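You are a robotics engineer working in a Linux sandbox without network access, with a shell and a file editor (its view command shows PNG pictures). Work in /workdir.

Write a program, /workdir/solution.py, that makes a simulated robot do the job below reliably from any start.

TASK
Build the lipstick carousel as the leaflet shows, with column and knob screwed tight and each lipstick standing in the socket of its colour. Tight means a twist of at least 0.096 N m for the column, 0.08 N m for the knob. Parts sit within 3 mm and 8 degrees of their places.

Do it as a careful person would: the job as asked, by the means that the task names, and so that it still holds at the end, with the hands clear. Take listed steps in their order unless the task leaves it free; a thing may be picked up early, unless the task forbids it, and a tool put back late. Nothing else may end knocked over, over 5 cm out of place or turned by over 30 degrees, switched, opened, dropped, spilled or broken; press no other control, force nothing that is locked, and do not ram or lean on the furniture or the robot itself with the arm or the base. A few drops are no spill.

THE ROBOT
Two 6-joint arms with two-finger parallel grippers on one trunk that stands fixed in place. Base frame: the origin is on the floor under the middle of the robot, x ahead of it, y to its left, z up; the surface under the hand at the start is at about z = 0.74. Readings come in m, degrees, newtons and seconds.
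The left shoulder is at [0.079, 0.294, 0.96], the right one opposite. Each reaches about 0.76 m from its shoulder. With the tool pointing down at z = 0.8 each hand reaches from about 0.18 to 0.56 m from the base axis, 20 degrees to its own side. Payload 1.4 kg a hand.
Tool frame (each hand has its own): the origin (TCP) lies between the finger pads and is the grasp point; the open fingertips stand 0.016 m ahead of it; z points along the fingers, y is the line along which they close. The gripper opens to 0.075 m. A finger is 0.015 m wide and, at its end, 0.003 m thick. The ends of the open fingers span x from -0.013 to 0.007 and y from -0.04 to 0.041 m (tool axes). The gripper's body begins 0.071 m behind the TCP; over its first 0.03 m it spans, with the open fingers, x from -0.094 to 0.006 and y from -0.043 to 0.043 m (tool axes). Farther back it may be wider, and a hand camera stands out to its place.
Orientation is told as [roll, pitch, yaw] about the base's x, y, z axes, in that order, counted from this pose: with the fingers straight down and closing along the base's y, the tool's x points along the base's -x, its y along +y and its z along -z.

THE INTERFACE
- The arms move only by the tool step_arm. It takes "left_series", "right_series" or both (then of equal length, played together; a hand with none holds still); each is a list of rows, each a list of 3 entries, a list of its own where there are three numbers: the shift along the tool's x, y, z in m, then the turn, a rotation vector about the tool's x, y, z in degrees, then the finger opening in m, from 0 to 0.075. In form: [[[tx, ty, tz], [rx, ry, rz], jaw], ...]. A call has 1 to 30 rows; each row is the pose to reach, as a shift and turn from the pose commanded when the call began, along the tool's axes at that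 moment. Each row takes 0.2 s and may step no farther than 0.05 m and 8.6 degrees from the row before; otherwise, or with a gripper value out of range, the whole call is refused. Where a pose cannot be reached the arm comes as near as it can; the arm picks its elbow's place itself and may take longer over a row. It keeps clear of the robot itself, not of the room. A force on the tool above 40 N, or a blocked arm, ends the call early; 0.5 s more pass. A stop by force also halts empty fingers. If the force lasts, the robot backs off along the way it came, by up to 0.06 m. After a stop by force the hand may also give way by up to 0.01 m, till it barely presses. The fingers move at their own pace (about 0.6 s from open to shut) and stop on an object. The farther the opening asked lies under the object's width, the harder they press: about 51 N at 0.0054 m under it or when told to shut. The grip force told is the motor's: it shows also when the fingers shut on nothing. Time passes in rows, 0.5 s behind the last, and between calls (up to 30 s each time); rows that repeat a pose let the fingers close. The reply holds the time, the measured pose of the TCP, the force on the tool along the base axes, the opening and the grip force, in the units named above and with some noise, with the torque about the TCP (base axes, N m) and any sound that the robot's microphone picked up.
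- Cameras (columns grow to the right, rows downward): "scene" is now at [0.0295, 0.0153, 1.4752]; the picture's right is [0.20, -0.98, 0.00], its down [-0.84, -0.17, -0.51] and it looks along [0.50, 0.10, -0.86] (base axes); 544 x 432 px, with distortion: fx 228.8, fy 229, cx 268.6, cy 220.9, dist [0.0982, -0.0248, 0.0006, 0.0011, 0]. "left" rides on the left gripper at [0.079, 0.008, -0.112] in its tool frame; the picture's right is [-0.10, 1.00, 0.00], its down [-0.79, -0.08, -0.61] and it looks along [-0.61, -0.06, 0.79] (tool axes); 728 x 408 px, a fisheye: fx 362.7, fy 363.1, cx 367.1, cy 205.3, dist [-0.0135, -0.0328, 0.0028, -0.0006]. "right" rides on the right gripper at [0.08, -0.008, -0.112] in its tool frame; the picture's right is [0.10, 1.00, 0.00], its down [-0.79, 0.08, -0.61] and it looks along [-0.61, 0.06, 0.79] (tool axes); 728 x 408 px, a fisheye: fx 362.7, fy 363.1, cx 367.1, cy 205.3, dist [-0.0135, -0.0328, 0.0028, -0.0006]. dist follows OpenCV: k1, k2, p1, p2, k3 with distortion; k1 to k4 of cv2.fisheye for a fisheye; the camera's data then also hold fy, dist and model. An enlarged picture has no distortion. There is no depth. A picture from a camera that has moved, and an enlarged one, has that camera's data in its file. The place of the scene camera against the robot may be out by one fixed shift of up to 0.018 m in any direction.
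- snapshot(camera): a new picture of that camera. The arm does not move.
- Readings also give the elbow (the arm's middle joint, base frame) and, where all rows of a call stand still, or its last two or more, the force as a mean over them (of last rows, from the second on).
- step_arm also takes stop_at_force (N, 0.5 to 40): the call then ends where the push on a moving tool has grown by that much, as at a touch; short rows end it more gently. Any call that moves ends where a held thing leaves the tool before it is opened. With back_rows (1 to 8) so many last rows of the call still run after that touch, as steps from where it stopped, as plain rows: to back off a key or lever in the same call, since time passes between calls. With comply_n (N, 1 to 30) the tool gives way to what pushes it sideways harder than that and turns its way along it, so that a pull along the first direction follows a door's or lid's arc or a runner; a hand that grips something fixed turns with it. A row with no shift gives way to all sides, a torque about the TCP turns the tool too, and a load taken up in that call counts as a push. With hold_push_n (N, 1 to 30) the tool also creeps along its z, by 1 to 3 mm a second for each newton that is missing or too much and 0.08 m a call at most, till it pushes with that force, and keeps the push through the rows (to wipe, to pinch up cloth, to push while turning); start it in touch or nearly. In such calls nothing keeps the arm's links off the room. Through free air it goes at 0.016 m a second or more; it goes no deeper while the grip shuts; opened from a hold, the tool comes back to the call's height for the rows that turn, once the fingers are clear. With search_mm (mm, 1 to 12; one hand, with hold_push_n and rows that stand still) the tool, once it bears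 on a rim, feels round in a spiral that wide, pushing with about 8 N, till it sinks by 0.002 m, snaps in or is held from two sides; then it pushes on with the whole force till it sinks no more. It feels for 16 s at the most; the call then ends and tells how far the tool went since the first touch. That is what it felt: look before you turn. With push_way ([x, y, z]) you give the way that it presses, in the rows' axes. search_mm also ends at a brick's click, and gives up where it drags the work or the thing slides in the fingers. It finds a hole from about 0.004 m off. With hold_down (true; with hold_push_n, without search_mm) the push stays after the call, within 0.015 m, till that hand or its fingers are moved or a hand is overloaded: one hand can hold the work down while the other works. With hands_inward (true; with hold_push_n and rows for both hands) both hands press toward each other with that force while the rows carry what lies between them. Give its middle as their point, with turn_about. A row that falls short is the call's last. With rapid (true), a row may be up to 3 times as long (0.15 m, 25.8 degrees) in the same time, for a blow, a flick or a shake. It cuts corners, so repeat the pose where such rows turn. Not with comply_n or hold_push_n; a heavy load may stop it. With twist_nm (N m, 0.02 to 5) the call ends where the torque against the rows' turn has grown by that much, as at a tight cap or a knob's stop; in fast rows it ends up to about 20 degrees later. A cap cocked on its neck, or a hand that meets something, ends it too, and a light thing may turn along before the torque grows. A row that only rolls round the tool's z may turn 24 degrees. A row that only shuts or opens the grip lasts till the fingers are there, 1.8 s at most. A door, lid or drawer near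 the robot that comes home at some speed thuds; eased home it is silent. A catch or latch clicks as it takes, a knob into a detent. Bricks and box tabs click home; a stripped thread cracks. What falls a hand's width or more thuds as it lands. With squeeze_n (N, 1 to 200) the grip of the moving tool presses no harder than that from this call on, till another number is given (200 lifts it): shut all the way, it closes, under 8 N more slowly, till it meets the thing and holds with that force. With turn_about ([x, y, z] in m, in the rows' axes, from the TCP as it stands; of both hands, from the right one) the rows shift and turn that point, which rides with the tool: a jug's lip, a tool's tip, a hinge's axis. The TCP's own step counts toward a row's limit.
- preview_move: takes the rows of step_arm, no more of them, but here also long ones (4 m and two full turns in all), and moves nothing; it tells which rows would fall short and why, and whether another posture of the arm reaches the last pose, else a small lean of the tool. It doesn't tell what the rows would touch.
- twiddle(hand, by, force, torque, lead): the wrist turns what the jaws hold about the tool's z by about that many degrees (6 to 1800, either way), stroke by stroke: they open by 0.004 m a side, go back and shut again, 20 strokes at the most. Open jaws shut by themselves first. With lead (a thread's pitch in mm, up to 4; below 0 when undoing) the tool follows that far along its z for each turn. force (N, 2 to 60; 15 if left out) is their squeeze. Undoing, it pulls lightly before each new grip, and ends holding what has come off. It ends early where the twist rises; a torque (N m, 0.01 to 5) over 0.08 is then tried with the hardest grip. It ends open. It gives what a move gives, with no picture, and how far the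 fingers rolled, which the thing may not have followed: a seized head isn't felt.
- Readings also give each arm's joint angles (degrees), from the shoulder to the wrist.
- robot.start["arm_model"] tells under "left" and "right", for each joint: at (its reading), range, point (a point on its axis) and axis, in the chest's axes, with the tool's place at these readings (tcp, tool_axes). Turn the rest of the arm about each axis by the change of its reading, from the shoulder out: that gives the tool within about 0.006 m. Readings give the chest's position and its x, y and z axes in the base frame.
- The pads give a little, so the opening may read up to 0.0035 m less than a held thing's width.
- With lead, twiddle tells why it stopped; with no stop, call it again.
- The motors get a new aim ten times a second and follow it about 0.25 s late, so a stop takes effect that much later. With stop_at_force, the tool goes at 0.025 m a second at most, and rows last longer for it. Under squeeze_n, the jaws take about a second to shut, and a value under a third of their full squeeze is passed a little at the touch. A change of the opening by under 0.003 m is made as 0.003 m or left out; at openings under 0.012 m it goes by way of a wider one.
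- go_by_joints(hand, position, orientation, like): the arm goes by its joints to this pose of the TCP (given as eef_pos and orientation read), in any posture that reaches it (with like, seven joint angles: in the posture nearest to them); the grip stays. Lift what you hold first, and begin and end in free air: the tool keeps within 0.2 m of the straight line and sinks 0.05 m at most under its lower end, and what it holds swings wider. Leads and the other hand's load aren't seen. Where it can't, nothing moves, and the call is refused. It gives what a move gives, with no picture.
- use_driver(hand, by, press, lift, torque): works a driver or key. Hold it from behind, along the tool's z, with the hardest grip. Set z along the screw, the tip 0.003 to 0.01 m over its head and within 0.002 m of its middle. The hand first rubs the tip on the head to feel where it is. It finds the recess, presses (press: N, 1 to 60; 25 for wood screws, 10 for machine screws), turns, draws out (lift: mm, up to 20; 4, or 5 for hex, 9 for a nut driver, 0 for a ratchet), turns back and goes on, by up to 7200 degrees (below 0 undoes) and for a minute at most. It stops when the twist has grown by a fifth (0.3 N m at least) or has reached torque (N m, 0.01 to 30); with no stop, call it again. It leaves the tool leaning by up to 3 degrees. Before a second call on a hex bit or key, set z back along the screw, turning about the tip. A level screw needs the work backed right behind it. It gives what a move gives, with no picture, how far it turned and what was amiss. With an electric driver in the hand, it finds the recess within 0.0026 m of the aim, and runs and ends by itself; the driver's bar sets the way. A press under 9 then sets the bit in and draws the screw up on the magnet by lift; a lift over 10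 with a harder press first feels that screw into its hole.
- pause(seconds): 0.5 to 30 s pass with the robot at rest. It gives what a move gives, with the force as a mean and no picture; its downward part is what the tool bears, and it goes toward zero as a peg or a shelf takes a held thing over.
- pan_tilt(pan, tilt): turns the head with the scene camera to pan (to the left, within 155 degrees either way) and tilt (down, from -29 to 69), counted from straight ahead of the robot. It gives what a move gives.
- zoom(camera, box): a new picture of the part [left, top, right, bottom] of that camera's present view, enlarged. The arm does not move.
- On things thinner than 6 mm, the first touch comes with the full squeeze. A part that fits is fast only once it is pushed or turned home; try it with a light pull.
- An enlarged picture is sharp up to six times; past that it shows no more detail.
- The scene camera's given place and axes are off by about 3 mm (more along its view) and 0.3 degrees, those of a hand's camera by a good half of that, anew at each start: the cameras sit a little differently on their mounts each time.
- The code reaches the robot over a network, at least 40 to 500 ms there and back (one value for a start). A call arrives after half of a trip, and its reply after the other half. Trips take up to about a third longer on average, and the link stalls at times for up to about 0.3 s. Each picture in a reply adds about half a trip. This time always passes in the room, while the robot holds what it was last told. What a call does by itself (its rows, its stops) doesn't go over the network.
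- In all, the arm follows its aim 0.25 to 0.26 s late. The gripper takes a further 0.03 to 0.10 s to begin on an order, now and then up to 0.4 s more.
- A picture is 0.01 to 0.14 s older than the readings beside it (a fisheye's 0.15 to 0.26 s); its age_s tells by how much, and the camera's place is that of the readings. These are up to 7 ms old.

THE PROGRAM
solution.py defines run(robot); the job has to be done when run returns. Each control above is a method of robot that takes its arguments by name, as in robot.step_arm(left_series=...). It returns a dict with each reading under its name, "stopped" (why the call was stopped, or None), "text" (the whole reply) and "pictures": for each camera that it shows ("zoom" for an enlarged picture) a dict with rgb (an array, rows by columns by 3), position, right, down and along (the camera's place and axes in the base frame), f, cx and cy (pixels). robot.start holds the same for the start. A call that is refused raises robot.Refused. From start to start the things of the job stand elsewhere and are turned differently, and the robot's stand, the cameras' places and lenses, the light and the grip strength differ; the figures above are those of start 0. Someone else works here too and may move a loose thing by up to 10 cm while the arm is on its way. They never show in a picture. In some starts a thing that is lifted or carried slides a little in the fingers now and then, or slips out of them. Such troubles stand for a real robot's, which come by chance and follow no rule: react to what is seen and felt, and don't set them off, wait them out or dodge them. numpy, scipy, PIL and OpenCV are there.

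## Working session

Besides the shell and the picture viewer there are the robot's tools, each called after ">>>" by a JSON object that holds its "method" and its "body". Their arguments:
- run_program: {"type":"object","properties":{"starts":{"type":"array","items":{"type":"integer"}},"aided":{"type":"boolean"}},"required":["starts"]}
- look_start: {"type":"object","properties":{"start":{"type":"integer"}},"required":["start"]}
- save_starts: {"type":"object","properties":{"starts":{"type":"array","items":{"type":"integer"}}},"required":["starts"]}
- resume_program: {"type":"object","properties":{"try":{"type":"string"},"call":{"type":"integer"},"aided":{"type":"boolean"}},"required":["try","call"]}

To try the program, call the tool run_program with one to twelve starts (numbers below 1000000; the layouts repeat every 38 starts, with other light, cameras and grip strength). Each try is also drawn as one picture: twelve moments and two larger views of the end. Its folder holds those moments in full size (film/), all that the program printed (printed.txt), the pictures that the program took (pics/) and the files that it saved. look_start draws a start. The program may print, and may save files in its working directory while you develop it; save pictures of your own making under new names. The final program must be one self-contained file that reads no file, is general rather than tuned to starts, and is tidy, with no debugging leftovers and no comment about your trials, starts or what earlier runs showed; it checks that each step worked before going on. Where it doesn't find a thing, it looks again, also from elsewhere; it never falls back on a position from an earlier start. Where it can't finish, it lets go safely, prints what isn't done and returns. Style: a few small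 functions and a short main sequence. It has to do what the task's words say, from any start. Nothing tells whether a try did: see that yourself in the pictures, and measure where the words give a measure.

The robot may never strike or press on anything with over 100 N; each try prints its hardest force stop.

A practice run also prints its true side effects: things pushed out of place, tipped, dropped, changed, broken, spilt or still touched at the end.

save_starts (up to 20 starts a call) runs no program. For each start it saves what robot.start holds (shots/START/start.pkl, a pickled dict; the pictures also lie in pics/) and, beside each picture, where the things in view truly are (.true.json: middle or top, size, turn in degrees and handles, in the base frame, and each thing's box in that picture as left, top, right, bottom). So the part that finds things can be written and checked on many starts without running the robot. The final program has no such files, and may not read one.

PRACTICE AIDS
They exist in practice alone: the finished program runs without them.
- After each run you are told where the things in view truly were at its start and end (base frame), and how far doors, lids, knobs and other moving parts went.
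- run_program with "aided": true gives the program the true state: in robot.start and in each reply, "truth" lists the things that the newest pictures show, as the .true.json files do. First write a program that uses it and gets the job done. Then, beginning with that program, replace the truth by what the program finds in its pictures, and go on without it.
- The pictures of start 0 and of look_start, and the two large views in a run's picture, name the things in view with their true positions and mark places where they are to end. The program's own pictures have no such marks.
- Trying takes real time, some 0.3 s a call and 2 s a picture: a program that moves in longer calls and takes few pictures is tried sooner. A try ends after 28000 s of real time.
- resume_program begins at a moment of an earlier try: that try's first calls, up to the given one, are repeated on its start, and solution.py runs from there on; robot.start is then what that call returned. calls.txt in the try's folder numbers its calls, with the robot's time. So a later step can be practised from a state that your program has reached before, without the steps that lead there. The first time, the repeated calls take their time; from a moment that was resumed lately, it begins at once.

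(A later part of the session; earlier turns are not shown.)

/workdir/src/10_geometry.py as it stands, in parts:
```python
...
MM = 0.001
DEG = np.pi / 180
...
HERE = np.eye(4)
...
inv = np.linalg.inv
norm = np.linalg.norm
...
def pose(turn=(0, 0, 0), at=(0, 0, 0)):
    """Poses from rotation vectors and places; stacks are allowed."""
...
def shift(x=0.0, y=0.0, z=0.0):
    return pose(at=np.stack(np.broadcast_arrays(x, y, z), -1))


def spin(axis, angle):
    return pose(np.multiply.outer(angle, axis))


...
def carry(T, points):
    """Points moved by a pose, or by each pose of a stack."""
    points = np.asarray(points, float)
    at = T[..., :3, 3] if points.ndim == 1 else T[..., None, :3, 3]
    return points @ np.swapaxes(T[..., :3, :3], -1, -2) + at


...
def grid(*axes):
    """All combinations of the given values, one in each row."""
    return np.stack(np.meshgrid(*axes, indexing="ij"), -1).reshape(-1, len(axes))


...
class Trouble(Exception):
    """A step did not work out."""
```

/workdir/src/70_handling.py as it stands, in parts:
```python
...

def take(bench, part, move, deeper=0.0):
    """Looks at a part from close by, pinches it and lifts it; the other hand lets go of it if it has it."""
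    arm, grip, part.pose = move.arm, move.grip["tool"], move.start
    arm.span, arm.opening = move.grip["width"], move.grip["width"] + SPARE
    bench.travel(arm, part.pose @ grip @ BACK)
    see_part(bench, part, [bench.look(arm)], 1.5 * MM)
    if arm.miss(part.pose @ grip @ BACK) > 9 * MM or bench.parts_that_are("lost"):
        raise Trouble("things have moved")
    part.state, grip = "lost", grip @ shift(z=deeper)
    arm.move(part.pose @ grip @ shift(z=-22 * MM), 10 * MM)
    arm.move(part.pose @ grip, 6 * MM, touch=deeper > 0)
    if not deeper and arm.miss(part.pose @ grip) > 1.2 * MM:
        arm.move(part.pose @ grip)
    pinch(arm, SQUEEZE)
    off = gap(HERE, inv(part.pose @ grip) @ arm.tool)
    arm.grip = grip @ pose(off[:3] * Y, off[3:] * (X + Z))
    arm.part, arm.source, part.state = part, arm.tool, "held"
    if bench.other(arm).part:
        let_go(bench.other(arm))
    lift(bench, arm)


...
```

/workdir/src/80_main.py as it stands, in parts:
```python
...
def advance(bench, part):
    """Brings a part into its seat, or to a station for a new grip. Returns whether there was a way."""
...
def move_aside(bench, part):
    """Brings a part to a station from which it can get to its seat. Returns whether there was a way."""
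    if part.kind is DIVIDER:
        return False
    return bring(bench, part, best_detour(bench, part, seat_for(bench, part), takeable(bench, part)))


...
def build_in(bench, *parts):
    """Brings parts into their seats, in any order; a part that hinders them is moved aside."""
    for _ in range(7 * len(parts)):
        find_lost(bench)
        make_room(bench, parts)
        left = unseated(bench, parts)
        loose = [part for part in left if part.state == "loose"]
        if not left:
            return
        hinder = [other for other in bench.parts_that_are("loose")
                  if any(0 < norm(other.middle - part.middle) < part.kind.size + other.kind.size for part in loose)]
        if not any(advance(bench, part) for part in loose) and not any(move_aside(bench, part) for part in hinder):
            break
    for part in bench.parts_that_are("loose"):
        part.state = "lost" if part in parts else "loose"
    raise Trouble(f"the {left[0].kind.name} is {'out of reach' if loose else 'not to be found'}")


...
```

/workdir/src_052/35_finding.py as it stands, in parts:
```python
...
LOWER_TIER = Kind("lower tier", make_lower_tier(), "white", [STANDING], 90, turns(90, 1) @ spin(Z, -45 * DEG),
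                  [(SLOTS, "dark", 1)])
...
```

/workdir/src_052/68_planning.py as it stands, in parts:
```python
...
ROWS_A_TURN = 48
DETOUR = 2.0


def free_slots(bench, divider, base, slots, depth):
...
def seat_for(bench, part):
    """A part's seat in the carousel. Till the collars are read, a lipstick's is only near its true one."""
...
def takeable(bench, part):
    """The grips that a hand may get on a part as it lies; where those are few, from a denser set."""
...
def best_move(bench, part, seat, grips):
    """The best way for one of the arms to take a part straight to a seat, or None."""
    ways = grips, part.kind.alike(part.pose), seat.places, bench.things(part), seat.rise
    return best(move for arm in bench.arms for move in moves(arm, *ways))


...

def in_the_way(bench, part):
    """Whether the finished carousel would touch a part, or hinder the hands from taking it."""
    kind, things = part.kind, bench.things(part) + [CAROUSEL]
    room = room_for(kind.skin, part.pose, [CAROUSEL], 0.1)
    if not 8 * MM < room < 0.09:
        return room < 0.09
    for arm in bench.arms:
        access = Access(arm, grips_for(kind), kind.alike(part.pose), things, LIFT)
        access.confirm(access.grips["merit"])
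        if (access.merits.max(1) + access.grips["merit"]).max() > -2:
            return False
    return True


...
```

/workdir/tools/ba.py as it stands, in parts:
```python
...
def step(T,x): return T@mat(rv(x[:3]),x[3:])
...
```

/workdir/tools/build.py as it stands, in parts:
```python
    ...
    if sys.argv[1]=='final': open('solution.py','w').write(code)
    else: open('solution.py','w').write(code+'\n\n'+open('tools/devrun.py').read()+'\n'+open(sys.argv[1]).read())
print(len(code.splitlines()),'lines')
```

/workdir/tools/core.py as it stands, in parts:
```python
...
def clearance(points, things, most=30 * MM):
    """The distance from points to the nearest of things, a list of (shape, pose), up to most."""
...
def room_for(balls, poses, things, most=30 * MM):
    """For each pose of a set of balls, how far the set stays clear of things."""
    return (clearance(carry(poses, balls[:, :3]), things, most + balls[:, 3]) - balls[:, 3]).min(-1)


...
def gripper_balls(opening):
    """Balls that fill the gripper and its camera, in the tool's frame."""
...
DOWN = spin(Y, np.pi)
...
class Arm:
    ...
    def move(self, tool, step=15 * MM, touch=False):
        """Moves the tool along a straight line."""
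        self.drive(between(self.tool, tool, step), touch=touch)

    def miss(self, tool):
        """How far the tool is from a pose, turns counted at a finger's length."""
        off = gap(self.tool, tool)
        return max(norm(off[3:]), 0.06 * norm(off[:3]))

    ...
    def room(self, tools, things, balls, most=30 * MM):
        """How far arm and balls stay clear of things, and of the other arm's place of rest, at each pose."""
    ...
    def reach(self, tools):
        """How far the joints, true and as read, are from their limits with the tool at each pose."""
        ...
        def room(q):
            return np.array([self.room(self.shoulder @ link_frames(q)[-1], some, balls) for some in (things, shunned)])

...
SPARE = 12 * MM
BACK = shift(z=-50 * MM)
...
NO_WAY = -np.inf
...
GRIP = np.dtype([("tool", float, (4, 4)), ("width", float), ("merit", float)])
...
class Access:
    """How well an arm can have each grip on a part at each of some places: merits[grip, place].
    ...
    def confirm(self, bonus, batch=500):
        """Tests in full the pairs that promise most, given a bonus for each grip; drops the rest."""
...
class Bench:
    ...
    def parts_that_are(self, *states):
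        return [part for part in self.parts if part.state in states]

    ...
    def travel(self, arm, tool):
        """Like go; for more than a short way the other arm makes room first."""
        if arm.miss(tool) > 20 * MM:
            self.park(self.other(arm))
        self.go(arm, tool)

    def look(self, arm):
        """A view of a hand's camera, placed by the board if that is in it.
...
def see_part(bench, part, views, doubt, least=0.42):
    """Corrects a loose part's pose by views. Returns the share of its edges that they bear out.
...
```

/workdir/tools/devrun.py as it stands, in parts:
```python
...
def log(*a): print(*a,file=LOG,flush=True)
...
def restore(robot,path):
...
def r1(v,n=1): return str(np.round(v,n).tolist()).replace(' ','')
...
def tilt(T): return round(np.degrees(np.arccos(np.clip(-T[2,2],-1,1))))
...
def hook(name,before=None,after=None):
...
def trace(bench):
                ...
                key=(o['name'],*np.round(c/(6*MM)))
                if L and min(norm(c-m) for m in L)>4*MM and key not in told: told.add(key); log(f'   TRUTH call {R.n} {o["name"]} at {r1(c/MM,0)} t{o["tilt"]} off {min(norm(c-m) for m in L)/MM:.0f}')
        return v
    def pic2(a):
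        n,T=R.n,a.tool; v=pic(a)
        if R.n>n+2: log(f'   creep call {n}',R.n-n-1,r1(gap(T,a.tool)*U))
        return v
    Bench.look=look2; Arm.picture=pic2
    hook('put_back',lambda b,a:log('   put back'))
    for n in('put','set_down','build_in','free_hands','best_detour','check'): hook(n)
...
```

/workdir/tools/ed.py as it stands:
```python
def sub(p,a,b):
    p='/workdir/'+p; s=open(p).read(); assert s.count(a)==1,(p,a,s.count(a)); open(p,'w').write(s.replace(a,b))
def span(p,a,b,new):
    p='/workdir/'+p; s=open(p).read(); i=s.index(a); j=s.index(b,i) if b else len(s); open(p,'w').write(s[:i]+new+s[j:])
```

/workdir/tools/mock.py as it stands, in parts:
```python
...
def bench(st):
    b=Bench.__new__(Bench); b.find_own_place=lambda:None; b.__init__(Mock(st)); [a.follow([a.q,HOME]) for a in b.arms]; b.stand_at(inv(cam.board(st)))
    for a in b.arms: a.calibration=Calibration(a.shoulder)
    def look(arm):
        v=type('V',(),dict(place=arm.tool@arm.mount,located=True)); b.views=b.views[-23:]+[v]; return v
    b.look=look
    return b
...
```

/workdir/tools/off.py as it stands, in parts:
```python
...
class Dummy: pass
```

View /workdir/runs/055_start31/film.png

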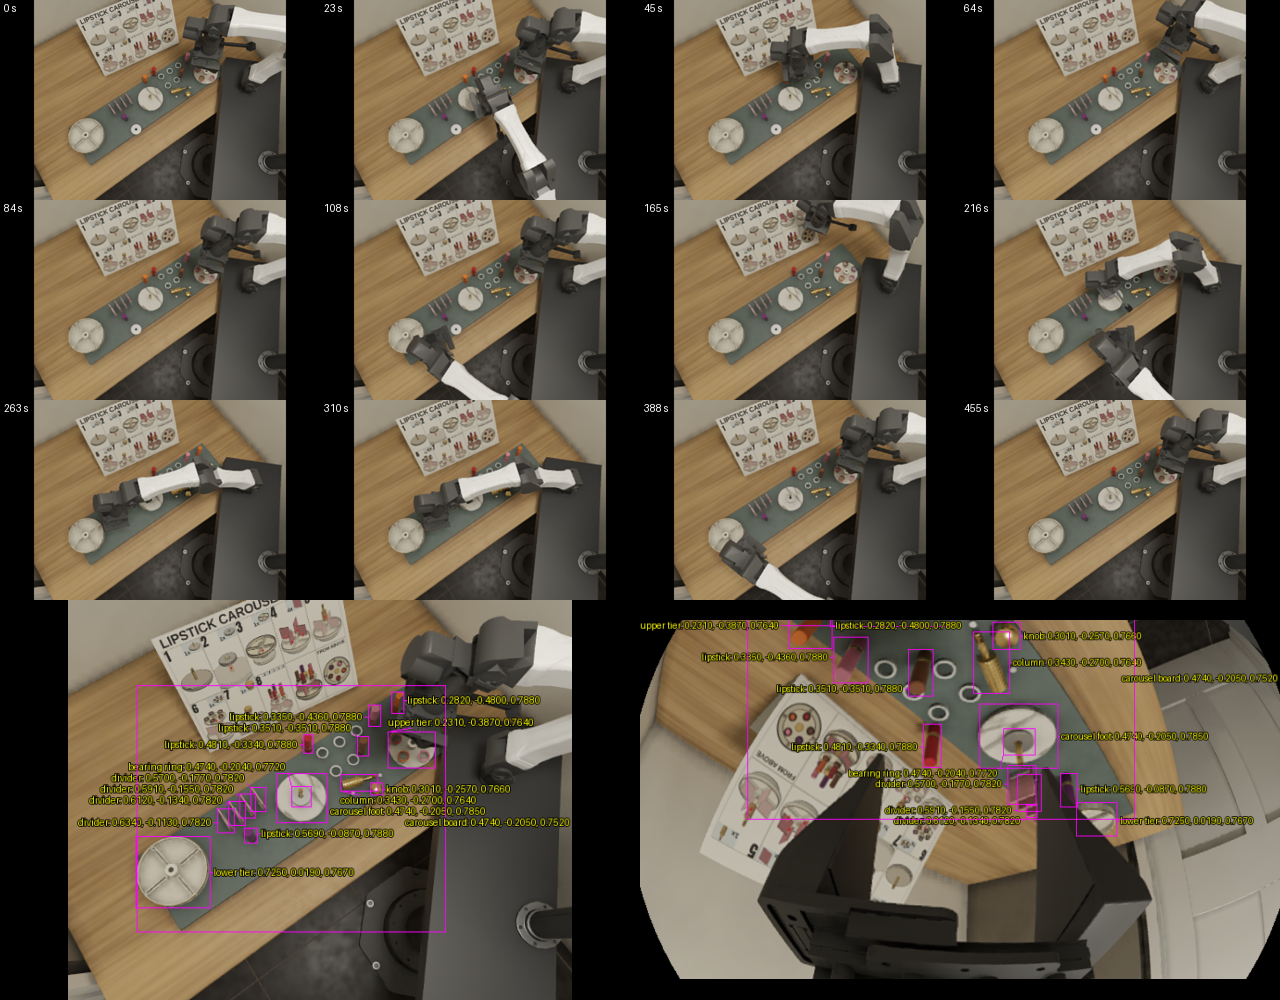

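```bash
cd /workdir; export PYTHONPATH=$PYTHONPATH:/workdir/tools OMP_NUM_THREADS=1; python - <<'E'
from ed import *
sub('src/68_planning.py','''DETOUR = 2.0
''','''DETOUR = 2.0
HOOK = np.array([(shift(50 * MM, 0, 12 * MM) @ DOWN @ spin(Y, 50 * DEG) @ shift(z=-14 * MM), 0, 0)], GRIP)
''')
sub('src/68_planning.py','''def in_the_way(bench, part):''','''def best_pull(bench, tier):
    """The arm that can hook the lower tier's rim and drag it nearest, and the tool's way, told from the tier."""
    sides = spin(Z, grid(range(0, 360, 90), range(25, 70, 10)).sum(1) * DEG)
    ways, things, options = sides[:, None] @ shift(np.arange(10) * 10 * MM), bench.things(tier), []
    places = tier.pose @ np.concatenate(ways)
    free = room_for(tier.kind.skin, shift(z=5 * MM) @ places, things) > 3 * MM
    borne = clearance(carry(places, [50 * MM, 0, -5 * MM]), things) < 0
    for arm in bench.arms:
        access = Access(arm, HOOK, places, things, 0)
        access.confirm(HOOK["merit"])
        for way, good in zip(ways, (free & borne & (access.merits[0] > NO_WAY)).reshape(len(ways), -1)):
            way = way[good.cumprod() > 0]
            if len(way) > 3:
                options.append((norm((tier.pose @ way[-1] - arm.shoulder)[:3, 3]), arm, way @ HOOK["tool"]))
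    return min(options, key=lambda option: option[0])[1:] if options else None


def in_the_way(bench, part):''')
span('src/70_handling.py','def take(bench, part, move','    arm.move(part.pose @ grip, 6 * MM, touch','''def approach(bench, arm, part, grip):
    """Looks at a part from close by, and brings the fingers up to it. From then on it may be anywhere."""
    arm.opening = arm.span + SPARE
    bench.travel(arm, part.pose @ grip @ BACK)
    see_part(bench, part, [bench.look(arm)], 1.5 * MM)
    if arm.miss(part.pose @ grip @ BACK) > 9 * MM or bench.parts_that_are("lost"):
        raise Trouble("things have moved")
    part.state = "lost"
    arm.move(part.pose @ grip @ shift(z=-22 * MM), 10 * MM)


def drag_nearer(bench, part):
    """Drags the lower tier by its rim to where its hub can be reached. Returns whether there was a way."""
    pull = part.kind is LOWER_TIER and part.flat and best_pull(bench, part)
    if pull:
        arm, way = pull
        arm.span = 0
        approach(bench, arm, part, way[0])
        for tool in part.pose @ np.array([way[0], *way, way[-2], way[-2] @ BACK]):
            arm.move(tool, 6 * MM)
        part.pose = part.pose @ way[-2] @ inv(way[0])
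    return bool(pull)


def take(bench, part, move, deeper=0.0):
    """Pinches a part and lifts it; the other hand lets go of it if it has it."""
    arm, arm.span, part.pose = move.arm, move.grip["width"], move.start
    approach(bench, arm, part, move.grip["tool"])
    grip = move.grip["tool"] @ shift(z=deeper)
''')
sub('src/80_main.py','''        if not any(advance(bench, part) for part in loose) and not any(move_aside(bench, part) for part in hinder):
            break
''','''        if not any(step(bench, part) for step, some in ((advance, loose), (move_aside, hinder), (drag_nearer, loose))
                   for part in some):
            break
''')
sub('tools/devrun.py',"hook('put_back',","hook('best_pull',None,lambda r,c,b,p:log('   pull',r and (r[0].side,len(r[1]),r1((p.pose@r[1][-1]@inv(r[1][0]))[:3,3]/MM,0))))\n    hook('put_back',")
E
python tools/build.py tools/xall.py; cat > tools/t_31.py <<'E'
from off import *
b=restore(Dummy(),'/workdir/runs/055_start31/cp_109.pkl'); p=b.part(LOWER_TIER); a=b.arms[0]
print(tilt(HOOK['tool'][0]),HOOK['tool'][0][:3,2])
for s in range(25,70,10): print(s,[round(room_for(gripper_balls(SPARE),spin(Z,s*DEG)@HOOK['tool'][0]@shift(z=-k*MM),[(p.kind.shape,HERE)])/MM,1) for k in (0,10,22)],[round(room_for(gripper_balls(SPARE),spin(Z,s*DEG)@shift(k*MM)@HOOK['tool'][0],[(p.kind.shape,HERE)])/MM,1) for k in (4,8,12)])
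arm,way=best_pull(b,p); T=p.pose@way
print(arm.side,len(way),r1(T[[0,-1],:3,3]/MM),r1(arm.reach(T)/DEG),r1(arm.room(T,b.things(p),gripper_balls(SPARE))/MM))
p.pose=p.pose@way[-2]@inv(way[0]); print(r1(p.pose[:3,3]/MM))
m=best_move(b,p,seat_for(b,p),takeable(b,p)); print(m and (m.merit,tilt(m.start@m.grip['tool']),m.arm.reach((m.start@m.grip['tool'])[None])/DEG))
E
python tools/t_31.py; sed -n 70,162p src/35_finding.py; sed -n 176,244p src/35_finding.py
```

```text
2452 lines
50 [-0.77  0.   -0.64]
25 [np.float64(-2.4), np.float64(-3.2), np.float64(0.0)] [np.float64(-2.3), np.float64(-2.8), np.float64(-2.8)]
35 [np.float64(-2.4), np.float64(-3.2), np.float64(0.0)] [np.float64(-2.3), np.float64(-2.8), np.float64(-2.8)]
45 [np.float64(-2.4), np.float64(-3.2), np.float64(0.0)] [np.float64(-2.3), np.float64(-2.8), np.float64(-2.8)]
55 [np.float64(-2.4), np.float64(-3.2), np.float64(0.0)] [np.float64(-2.3), np.float64(-2.8), np.float64(-2.8)]
65 [np.float64(-2.4), np.float64(-3.2), np.float64(0.0)] [np.float64(-2.3), np.float64(-2.8), np.float64(-2.8)]
        for view in views:
            near = np.flatnonzero(norm(self.cells - view.place[:3, 3].astype(np.float32), axis=1) < 0.42)
            pixels = view.project(self.cells[near]).astype(np.float32)
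            shown = view.shows(self.cells[near], pixels)
            self.views.append((view, near[shown], pixels[shown]))
            self.count[near[shown]] += 1
        self.seen = self.count.reshape(self.size) > 1
        self.clear(things)

    def clear(self, things):
        """Leaves out the cells that known things fill."""
        self.free &= clearance(self.cells, things, 3 * MM).reshape(self.size) > 2 * MM

    def glow(self, colour):
        glow = np.full(len(self.cells), 0.2, np.float32)
        for view, cells, pixels in self.views:
            glow[cells] += view.pick(view.likeness(colour), pixels)
        return (glow / self.count).reshape(self.size)

    def guesses(self, kind):
        """For each likely place of a kind of part, the poses that best fill the cells of its
        colour there, each with whether it lies flat. Places on the table come first."""
        glow = self.glow(kind.colour)
        unexplained = glow * self.free

        def score(poses):
            inside, outside = (ndimage.map_coordinates(
                cells, np.moveaxis((carry(poses, points) - self.low) / self.STEP, -1, 0), order=1).mean(-1)
                for cells, points in ((unexplained, kind.inside), (glow, kind.outside)))
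            return inside - 0.8 * outside

        strength = ndimage.uniform_filter((unexplained * self.seen)[:, :, :12].max(2), 5)[::2, ::2]
        best = np.argsort(-strength, None)[:min(8000 // sum(map(len, kind.postures)), 9 + (strength > 0.2).sum())]
        x, y = np.array(np.unravel_index(best, strength.shape)) * 2 * self.STEP + self.low[:2, None]
        beyond = beyond_board(x, y)
        spots = np.vstack([shift(x, y, 0)[beyond < 5 * MM], shift(x, y, TABLE)[beyond > 0]])[:, None]
        tries = [spots @ lies for lies in kind.postures]
        scores = [score(some) for some in tries]
        for spot in peaks(spots[:, 0, :3, 3], np.hstack(scores).max(1), 12, max(25 * MM, kind.size)):
            near = norm((spots - spots[spot])[:, 0, :3, 3], axis=1) < 20 * MM
            seeds = [some[near].reshape(-1, 4, 4)[marks[near].argmax()] for some, marks in zip(tries, scores)]
            seeds = np.array([climb(score, seed, kind.doubt(seed, 4 * MM, True), 5, 150) for seed in seeds])
            best = seeds[score(seeds).argmax()]
            yield [(seed, True) for seed in seeds] + [(climb(score, best, kind.doubt(best, 7 * MM), count=200), False)]
        strength = ndimage.uniform_filter(unexplained * self.seen, 4).ravel()
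        for cell in self.cells[peaks(self.cells, strength, 4, 25 * MM)]:
            middles = pose(Rotation.random(600, RANDOM).as_rotvec(), RANDOM.normal(cell, kind.size / 4, (600, 3)))
            seeds = middles[(middles[:, 2, 2] > 0.3) | (len(kind.postures) > 1)] @ inv(kind.middle)
            yield [(climb(score, seed, kind.doubt(seed, 5 * MM), count=200), False)
                   for seed in seeds[np.argsort(-score(seeds))[:3]]]


def best_views(views, kind, T, count=5):
    """The nearest of the views that show most of a part."""
    middle = (T @ kind.middle)[:3, 3]
    shown = [view for view in views if view.shows(carry(T, kind.inside)).mean() > 0.5]
    return sorted(shown, key=lambda view: view.pixel_size(middle))[:count]


def colour_share(kind, T, views, hiders):
    """How well the views have a part's colour where it would be in sight; 1 if hardly any would be."""
    points, matches = carry(T, kind.inside), []
    for view in views:
        shown = points[view.shows(points)]
        shown = shown[in_sight(view.place[:3, 3], shown, hiders)]
        matches += list(view.pick(view.likeness(kind.colour), view.project(shown)))
    return np.mean(matches) if len(matches) > 40 else 1


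def is_gone(part, view, hiders):
    """Whether a view that should show a part plainly lacks its edges, or most of them and its colour."""
    kind, T = part.kind, part.pose
    fit = Fit(kind.shape, T, kind.doubt(T, 1.5 * MM, part.flat), [view], hiders, 3 * MM, slop=0.3 * MM)
    if view.located and fit.total > 50 and fit.share < 0.28:
        return True
    return fit.share < 0.38 and colour_share(kind, T, [view], hiders) < 0.12


def overlaps(kind, T, things):
    return (clearance(carry(T, kind.inside), things) < 0.5 * MM).mean() > 0.35


def fit_part(kind, guesses, views, hiders):
    """The best fit to several views from rough guesses at one place."""
    views, fits = best_views(views, kind, guesses[0][0]), []
    for guess, flat in guesses if views else ():
        for reach in np.multiply((15, 5, 3) if kind.size > 60 * MM else (5, 3) if kind.marks else (5,), MM):
            guess = guess @ best_twin(kind, guess, views)
            doubt = kind.doubt(guess, max(0.8 * reach, 4 * MM), flat)
            fit = Fit(kind.shape, guess, doubt, views, hiders, reach, slop=0.35 * MM)
            guess = fit.pose
        ways = unit(np.array([view.place[:3, 3] for view in views]) - fit.pose[:3, 3])
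        afloat = 0 if flat and fit.share > 0.75 else abs(room_for(kind.skin, fit.pose, hiders))
        fits += filter(None, [fit_part(kind, guesses, views, hiders)])
        if fits and fits[-1].sure and fits[-1].share > 0.75:
            break
    return max(fits, key=lambda fit: fit.merit, default=None)


def slop_for(views):
    """By how much a shape's edges may miss those in so many views, which do not quite agree."""
    return (0.2 if len(views) == 1 else 0.33) * MM


def best_twin(kind, T, views):
    """The turn of a pose about its middle by which the views show its marks best."""
    return kind.twins[np.argmax(sum(agreement(view, kind.marks, T @ kind.twins) for view in views))]


def track(kind, guess, near, far, views, hiders, enough=0.65, gain=0.15):
    """The fit within a near doubt of a guess or, if its share is not enough, a clearly better one from farther off."""
    slop = slop_for(views)
    fit = Fit(kind.shape, guess, near, views, hiders, 4 * MM, slop=slop)
    for doubt, count, enough, gain in ((far, 1500, enough, gain), (30 * far, 9000, 0.55 * enough, 0.15)):
        if fit.share > enough or fit.total < 15:
            break
        poses = nudge(guess, RANDOM.multivariate_normal(np.zeros(6), doubt, count, method="cholesky"))
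        scores = sum(contrast(view, *fit.edges_in(view, hiders)[::2], poses) for view in views)
        least = max(fit.share + gain, 0.5)
        for start in poses[peaks(carry(poses, kind.middle[:3, 3]), scores, 12, 2.5 * MM)]:
            twin = HERE if kind.period == ROUND else best_twin(kind, start, views)
            other = Fit(kind.shape, guess @ twin, near + doubt, views, hiders, 4 * MM, start @ twin, slop)
            if other.share > least and other.merit > fit.merit and not overlaps(kind, other.pose, hiders):
                fit = other
    return fit


def find_leaflet(views):
    """The leaflet's pose, or None."""
    white = np.vstack([grid([6, 14], range(-200, 201, 20), [0]), grid(range(20, 290, 20), [-204, 204], [0])]) * MM
    wood = np.vstack([grid([-8, -20], range(-200, 201, 20), [0]), grid(range(0, 130, 10), [-218, 218], [0])]) * MM

    def score(poses):
        return sum(agreement(view, [(white, "white", 0.01), (wood, "wood", 0.01)], poses) for view in views)

    x, y, yaw = grid(np.arange(0.11, 0.3, 0.014), np.arange(-0.2, 0.21, 0.04), np.arange(-24, 25, 6) * DEG).T
    guesses = shift(x, y) @ spin(Z, yaw) @ SLOPE
    doubt = spread([0.1 * DEG, 0.3 * DEG, 3 * DEG], [8 * MM, 20 * MM, 0.5 * MM])
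    guess = climb(score, guesses[score(guesses).argmax()], doubt, count=150)
    fit = Fit(LEAFLET, guess, doubt, views, reach=10 * MM)
    return fit.pose if fit.share > 0.4 else None


def turns(stop, step):
    return spin(Z, np.arange(0, stop, step) * DEG)


SLOTS = np.vstack([radius * MM * circle(4) for radius in range(24, 68, 4)]) + 13 * MM * Z
COLLARS = (np.pad(SOCKETS, ((0, 0), (0, 1)))[:, None] + 12.2 * circle(16) + 21.5 * Z) * MM
FOOT = Kind("foot", make_foot(), "white", [STANDING])
RING = Kind("bearing ring", make_ring(), "white", [STANDING])
LOWER_TIER = Kind("lower tier", make_lower_tier(), "white", [STANDING], 90, turns(90, 1) @ spin(Z, -45 * DEG),
                  [(SLOTS, "dark", 1)])
UPPER_TIER = Kind("upper tier", make_upper_tier(), "white", [STANDING], 72, turns(72, 1) @ spin(Z, -36 * DEG),
                  [(np.vstack(COLLARS), "vivid", 1)])
DIVIDER = Kind("divider", make_divider(), "rose", [turns(180, 15), lying(1.5, 12) @ spin(Z, np.pi / 2)], 180,
               leans=shift(z=5 * MM) @ spin(X, np.array([0, -5.7, 5.7]) * DEG) @ shift(z=-5 * MM), ends=BOTH_WAYS)
COLUMN = Kind("column", make_column(), "gold", [STANDING, lying(12.5)])
KNOB = Kind("knob", make_knob(), "gold", [STANDING, shift(z=28 * MM) @ FLIP[None], lying(14, 12)])
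LIPSTICKS = [Kind(colour + " lipstick", make_lipstick(colour), colour, [STANDING, lying(10)[:12]], ROUND, BOTH_WAYS,
                  [(10 * MM * circle(16) + 23 * MM * Z, colour, -1)])
             for colour in ("red", "orange", "pink", "purple", "brown")]Traceback (most recent call last):
  File "/workdir/tools/t_31.py", line 5, in <module>
    arm,way=best_pull(b,p); T=p.pose@way
    ^^^^^^^
TypeError: cannot unpack non-iterable NoneType object
```

```bash
cd /workdir; wc -l src/*; cat src/68_planning.py
```

```text
   124 src/10_geometry.py
   173 src/20_shapes.py
   112 src/25_parts.py
   296 src/30_vision.py
   244 src/35_finding.py
    56 src/40_gripper.py
   104 src/45_kinematics.py
   232 src/50_arm.py
   136 src/55_grips.py
   174 src/60_bench.py
   179 src/65_search.py
   197 src/68_planning.py
   252 src/70_handling.py
   147 src/80_main.py
  2426 total
# ---------------------------------------------------------------- planning a part's way

class Seat:
    """Where a part may be put: poses told from the part that bears it, and how deep it goes in."""

    def __init__(self, base, places, depth=0.0):
        self.base, self.depth, self.rise = base, depth, max(depth + 18 * MM, 30 * MM)
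        self.own_places = places.reshape(-1, 4, 4)

    @property
    def places(self):
        return self.base.pose @ self.own_places

    def nearest(self, T):
        return self.places[norm(gap(self.places, T) * np.repeat([0.03, 1], 3), axis=1).argmin()]

    def has(self, part):
        """Whether a part stands in this seat."""
        tilt, off = norm((part.pose - self.nearest(part.pose))[:3, 2:], axis=0)
        return tilt < 8 * DEG and off < 2.8 * MM


GROUND = Part(None, "built", HERE)
CAROUSEL = (Shape().tube(78, 0, 90).tube(58, 0, 183), HERE)
# On the post, in millimetres: the height at which a part comes to rest, and how far it sinks to it.
ON_POST = {RING: (16, 50), LOWER_TIER: (24, 42), COLUMN: (60, 6), UPPER_TIER: (106, 36), KNOB: (140, 2)}
TIGHT = {COLUMN: 56 * MM, KNOB: 131 * MM}
PITCH = 1.5 * MM
ROWS_A_TURN = 48
DETOUR = 2.0
HOOK = np.array([(shift(50 * MM, 0, 12 * MM) @ DOWN @ spin(Y, 50 * DEG) @ shift(z=-14 * MM), 0, 0)], GRIP)


def free_slots(bench, divider, base, slots, depth):
    """Those of the slots that no other divider fills, as a seat."""
    others = [thing for thing in bench.things(divider) if thing[0] is DIVIDER.shape]
    free = clearance(carry(base.pose @ slots, 30 * MM * Z), others) > 10 * MM
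    return Seat(base, slots[free][:, None] @ turns(360, 180), depth)


def seat_for(bench, part):
    """A part's seat in the carousel. Till the collars are read, a lipstick's is only near its true one."""
    kind = part.kind
    if kind is DIVIDER:
        return free_slots(bench, part, bench.part(LOWER_TIER), turns(360, 90) @ shift(46 * MM, 0, 5 * MM), 10 * MM)
    if kind in bench.sockets:
        return Seat(bench.part(UPPER_TIER), shift(*bench.sockets[kind], 5 * MM) @ turns(360, ROUND), 17 * MM)
    (height, depth), foot = ON_POST.get(kind, (111, 17)), bench.part(FOOT)
    places = shift(z=height * MM) @ turns(360, ROUND)
    if kind is LOWER_TIER:  # The dividers are easiest to put into slots that run aslant to the arm.
        along, across = (unit((foot.pose - bench.arms[0].shoulder)[:2, 3]) @ (foot.pose @ places)[:, :2, :2]).T
        places = places[np.abs(along * across) > 0.37]
    return Seat(foot, places, depth * MM)


def stations(bench, part):
    """Poses in which a part can be set down, on free spots well within reach."""
    kind, things = part.kind, bench.things(part) + [CAROUSEL]
    x, y = grid(np.arange(-0.165, 0.1, 0.015), np.arange(-0.42, 0.43, 0.015)).T
    spots = np.column_stack([x, y, np.where(beyond_board(x, y) > 0, TABLE, 0)])[np.abs(beyond_board(x, y)) > kind.size]
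    disc = np.vstack([(kind.size + 6 * MM) * share * circle(20) for share in (0.3, 0.65, 1)]) + 4 * MM * Z
    spots = spots[clearance(spots[:, None] + disc, things).min(1) > 3.5 * MM]
    room = clearance(spots + 25 * MM * Z, things[2:], kind.size + 60 * MM) + RANDOM.uniform(0, 10 * MM, len(spots))
    awkward = [np.abs(norm((spots - arm.shoulder[:3, 3])[:, :2], axis=1) - 0.34) for arm in bench.arms]
    chosen = list({spot for some in awkward for spot in peaks(spots, room - 0.5 * some, 4, 0.07)})
    rests = np.concatenate([turns(360, 30) @ kind.postures[-1][0], STANDING])
    return (pose(at=spots[chosen])[:, None] @ rests).reshape(-1, 4, 4)


def best(found):
    return max(found, key=lambda move: move.merit, default=None)


def takeable(bench, part):
    """The grips that a hand may get on a part as it lies; where those are few, from a denser set."""
    starts = part.kind.alike(part.pose)
    for dense in ((), (9000,)):
        grips = grips_for(part.kind, *dense)
        merits = np.hstack([Access(arm, grips, starts, bench.things(part), LIFT).merits for arm in bench.arms])
        grips = grips[merits.max(1) > NO_WAY]
        if len(grips) > 150:
            break
    return grips


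def best_move(bench, part, seat, grips):
    """The best way for one of the arms to take a part straight to a seat, or None."""
    ways = grips, part.kind.alike(part.pose), seat.places, bench.things(part), seat.rise
    return best(move for arm in bench.arms for move in moves(arm, *ways))


def best_place(bench, arm, seat, wish=HERE):
    """The place in a seat to which the arm can bring what it holds, if it can the one wished for, or None."""
    grips = np.array([(arm.grip, arm.span, 0)], GRIP)
    access = Access(arm, grips, seat.places, bench.things(), seat.rise)
    loose = [(part.kind.shape, part.pose) for part in bench.parts_that_are("loose")]
    access.merits[0, room_for(arm.part.kind.skin, seat.places, loose) < 0] = NO_WAY
    access.confirm(grips["merit"])
    if access.merits.max(initial=NO_WAY) == NO_WAY:
        return None
    return seat.places[(access.merits[0] + 20 * (seat.places == seat.nearest(wish)).all((1, 2))).argmax()]


def best_detour(bench, part, seat, first_grips):
    """The first move of the best way to a seat by way of stations, with the whole way's merit, or None.

    Only the stations on the way that promises most are tested in full, till that way holds.
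    """
    kind, things, stops = part.kind, bench.things(part), stations(bench, part)
    grips = np.concatenate([RANDOM.permutation(some)[:200] for some in (first_grips, grips_for(kind))])
    ends = [(kind.alike(part.pose), things, LIFT), (seat.places, things, seat.rise)]
    ends += [(kind.alike(T), things + [CAROUSEL], LIFT) for T in stops]
    accesses = [[Access(arm, grips, *end) for arm in bench.arms] for end in ends]
    tested, way = set(), [0, 1]
    while way and set(way) - tested:
        for end in set(way) - tested:
            tested.add(end)
            for access in accesses[end]:
                access.confirm(grips["merit"], 4000)
        merits = np.array([np.hstack([access.merits.max(1) + grips["merit"] / 2 for access in pair])
                           - 0.4 * (end not in tested) for end, pair in enumerate(accesses)])
        cost = DETOUR - (merits[:, None] + merits).max(2)
        cost[0, 1] = cost[1, 0] = np.inf
        way = shortest_way(cost)
    move = way and best_move(bench, part, Seat(GROUND, ends[way[1]][0]), first_grips)
    return move and move._replace(merit=move.merit - cost[way[1:-1], way[2:]].sum())


def best_handover(bench, divider, seat):
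    """The best two moves by which one hand lifts a divider and the other takes it on to a seat, or None."""
    things, found = bench.things(divider), []
    for giver, side in zip(bench.arms, (-1, 1)):
        x, y, yaw, lean = grid([0.32, 0.38], [-0.05, 0.05], [-30, 0, 30], [35, 50]).T
        meetings = bench.base @ shift(x, y, 0.94) @ spin(Z, yaw * DEG) @ spin(X, -side * lean * DEG)
        meetings = np.concatenate(meetings[:, None] @ turns(360, 180))
        for first in moves(giver, passing_grips(), DIVIDER.alike(divider.pose), meetings, things, 0)[:4]:
            busy = giver.body(first.goal @ first.grip["tool"], gripper_balls(first.grip["width"]))
            second = moves(bench.other(giver), grips_for(DIVIDER), DIVIDER.alike(first.goal)[:2], seat.places,
                           things + [busy], seat.rise)
            found += [(first, move) for move in second[:1]]
    return max(found, key=lambda pair: pair[0].merit + pair[1].merit, default=None)


def best_pull(bench, tier):
    """The arm that can hook the lower tier's rim and drag it nearest, and the tool's way, told from the tier."""
    sides = spin(Z, grid(range(0, 360, 90), range(25, 70, 10)).sum(1) * DEG)
    ways, things, options = sides[:, None] @ shift(np.arange(10) * 10 * MM), bench.things(tier), []
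    places = tier.pose @ np.concatenate(ways)
    free = room_for(tier.kind.skin, shift(z=5 * MM) @ places, things) > 3 * MM
    borne = clearance(carry(places, [50 * MM, 0, -5 * MM]), things) < 0
    for arm in bench.arms:
        access = Access(arm, HOOK, places, things, 0)
        access.confirm(HOOK["merit"])
        for way, good in zip(ways, (free & borne & (access.merits[0] > NO_WAY)).reshape(len(ways), -1)):
            way = way[good.cumprod() > 0]
            if len(way) > 3:
                options.append((norm((tier.pose @ way[-1] - arm.shoulder)[:3, 3]), arm, way @ HOOK["tool"]))
    return min(options, key=lambda option: option[0])[1:] if options else None


def in_the_way(bench, part):
    """Whether the finished carousel would touch a part, or hinder the hands from taking it."""
    kind, things = part.kind, bench.things(part) + [CAROUSEL]
    room = room_for(kind.skin, part.pose, [CAROUSEL], 0.1)
    if not 8 * MM < room < 0.09:
        return room < 0.09
    for arm in bench.arms:
        access = Access(arm, grips_for(kind), kind.alike(part.pose), things, LIFT)
        access.confirm(access.grips["merit"])
        if (access.merits.max(1) + access.grips["merit"]).max() > -2:
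            return False
    return True


def longest_run(good):
    """The indices of the longest unbroken run of good places round a circle."""
    order = np.roll(np.arange(len(good)), -np.argmin(good))
    return max(np.split(order, np.flatnonzero(~good[order])), key=len)[1:]


def best_stroke(bench, part):
    """The arm and the grip that can turn a part farthest clockwise, and the tool's way, told from the part."""
    places = shift(z=TIGHT[part.kind] - part.pose[2, 3]) @ part.pose @ turns(-360, -360 / ROWS_A_TURN)
    grips, options = grips_for(part.kind), []
    grips = grips[(grips["width"] > 22 * MM) & (grips["tool"][:, 2, 2] < -np.cos(35 * DEG))]
    grips = RANDOM.permutation(grips)[:150]
    for arm in bench.arms:
        access = Access(arm, grips, places, bench.things(part), 0)
        access.confirm(grips["merit"], access.merits.size)
        for grip, merits in zip(grips, access.merits):
            run = longest_run(merits > -2.5)
            if len(run) > 8:
                merit = 3 * np.log(len(run)) + grip["merit"] + merits[run].mean()
                options.append((merit, arm, grip["width"], inv(places[0]) @ places[run] @ grip["tool"]))
    if not options:
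        raise Trouble(f"no hand can turn the {part.kind.name}")
    return max(options, key=lambda option: option[0])[1:]
```

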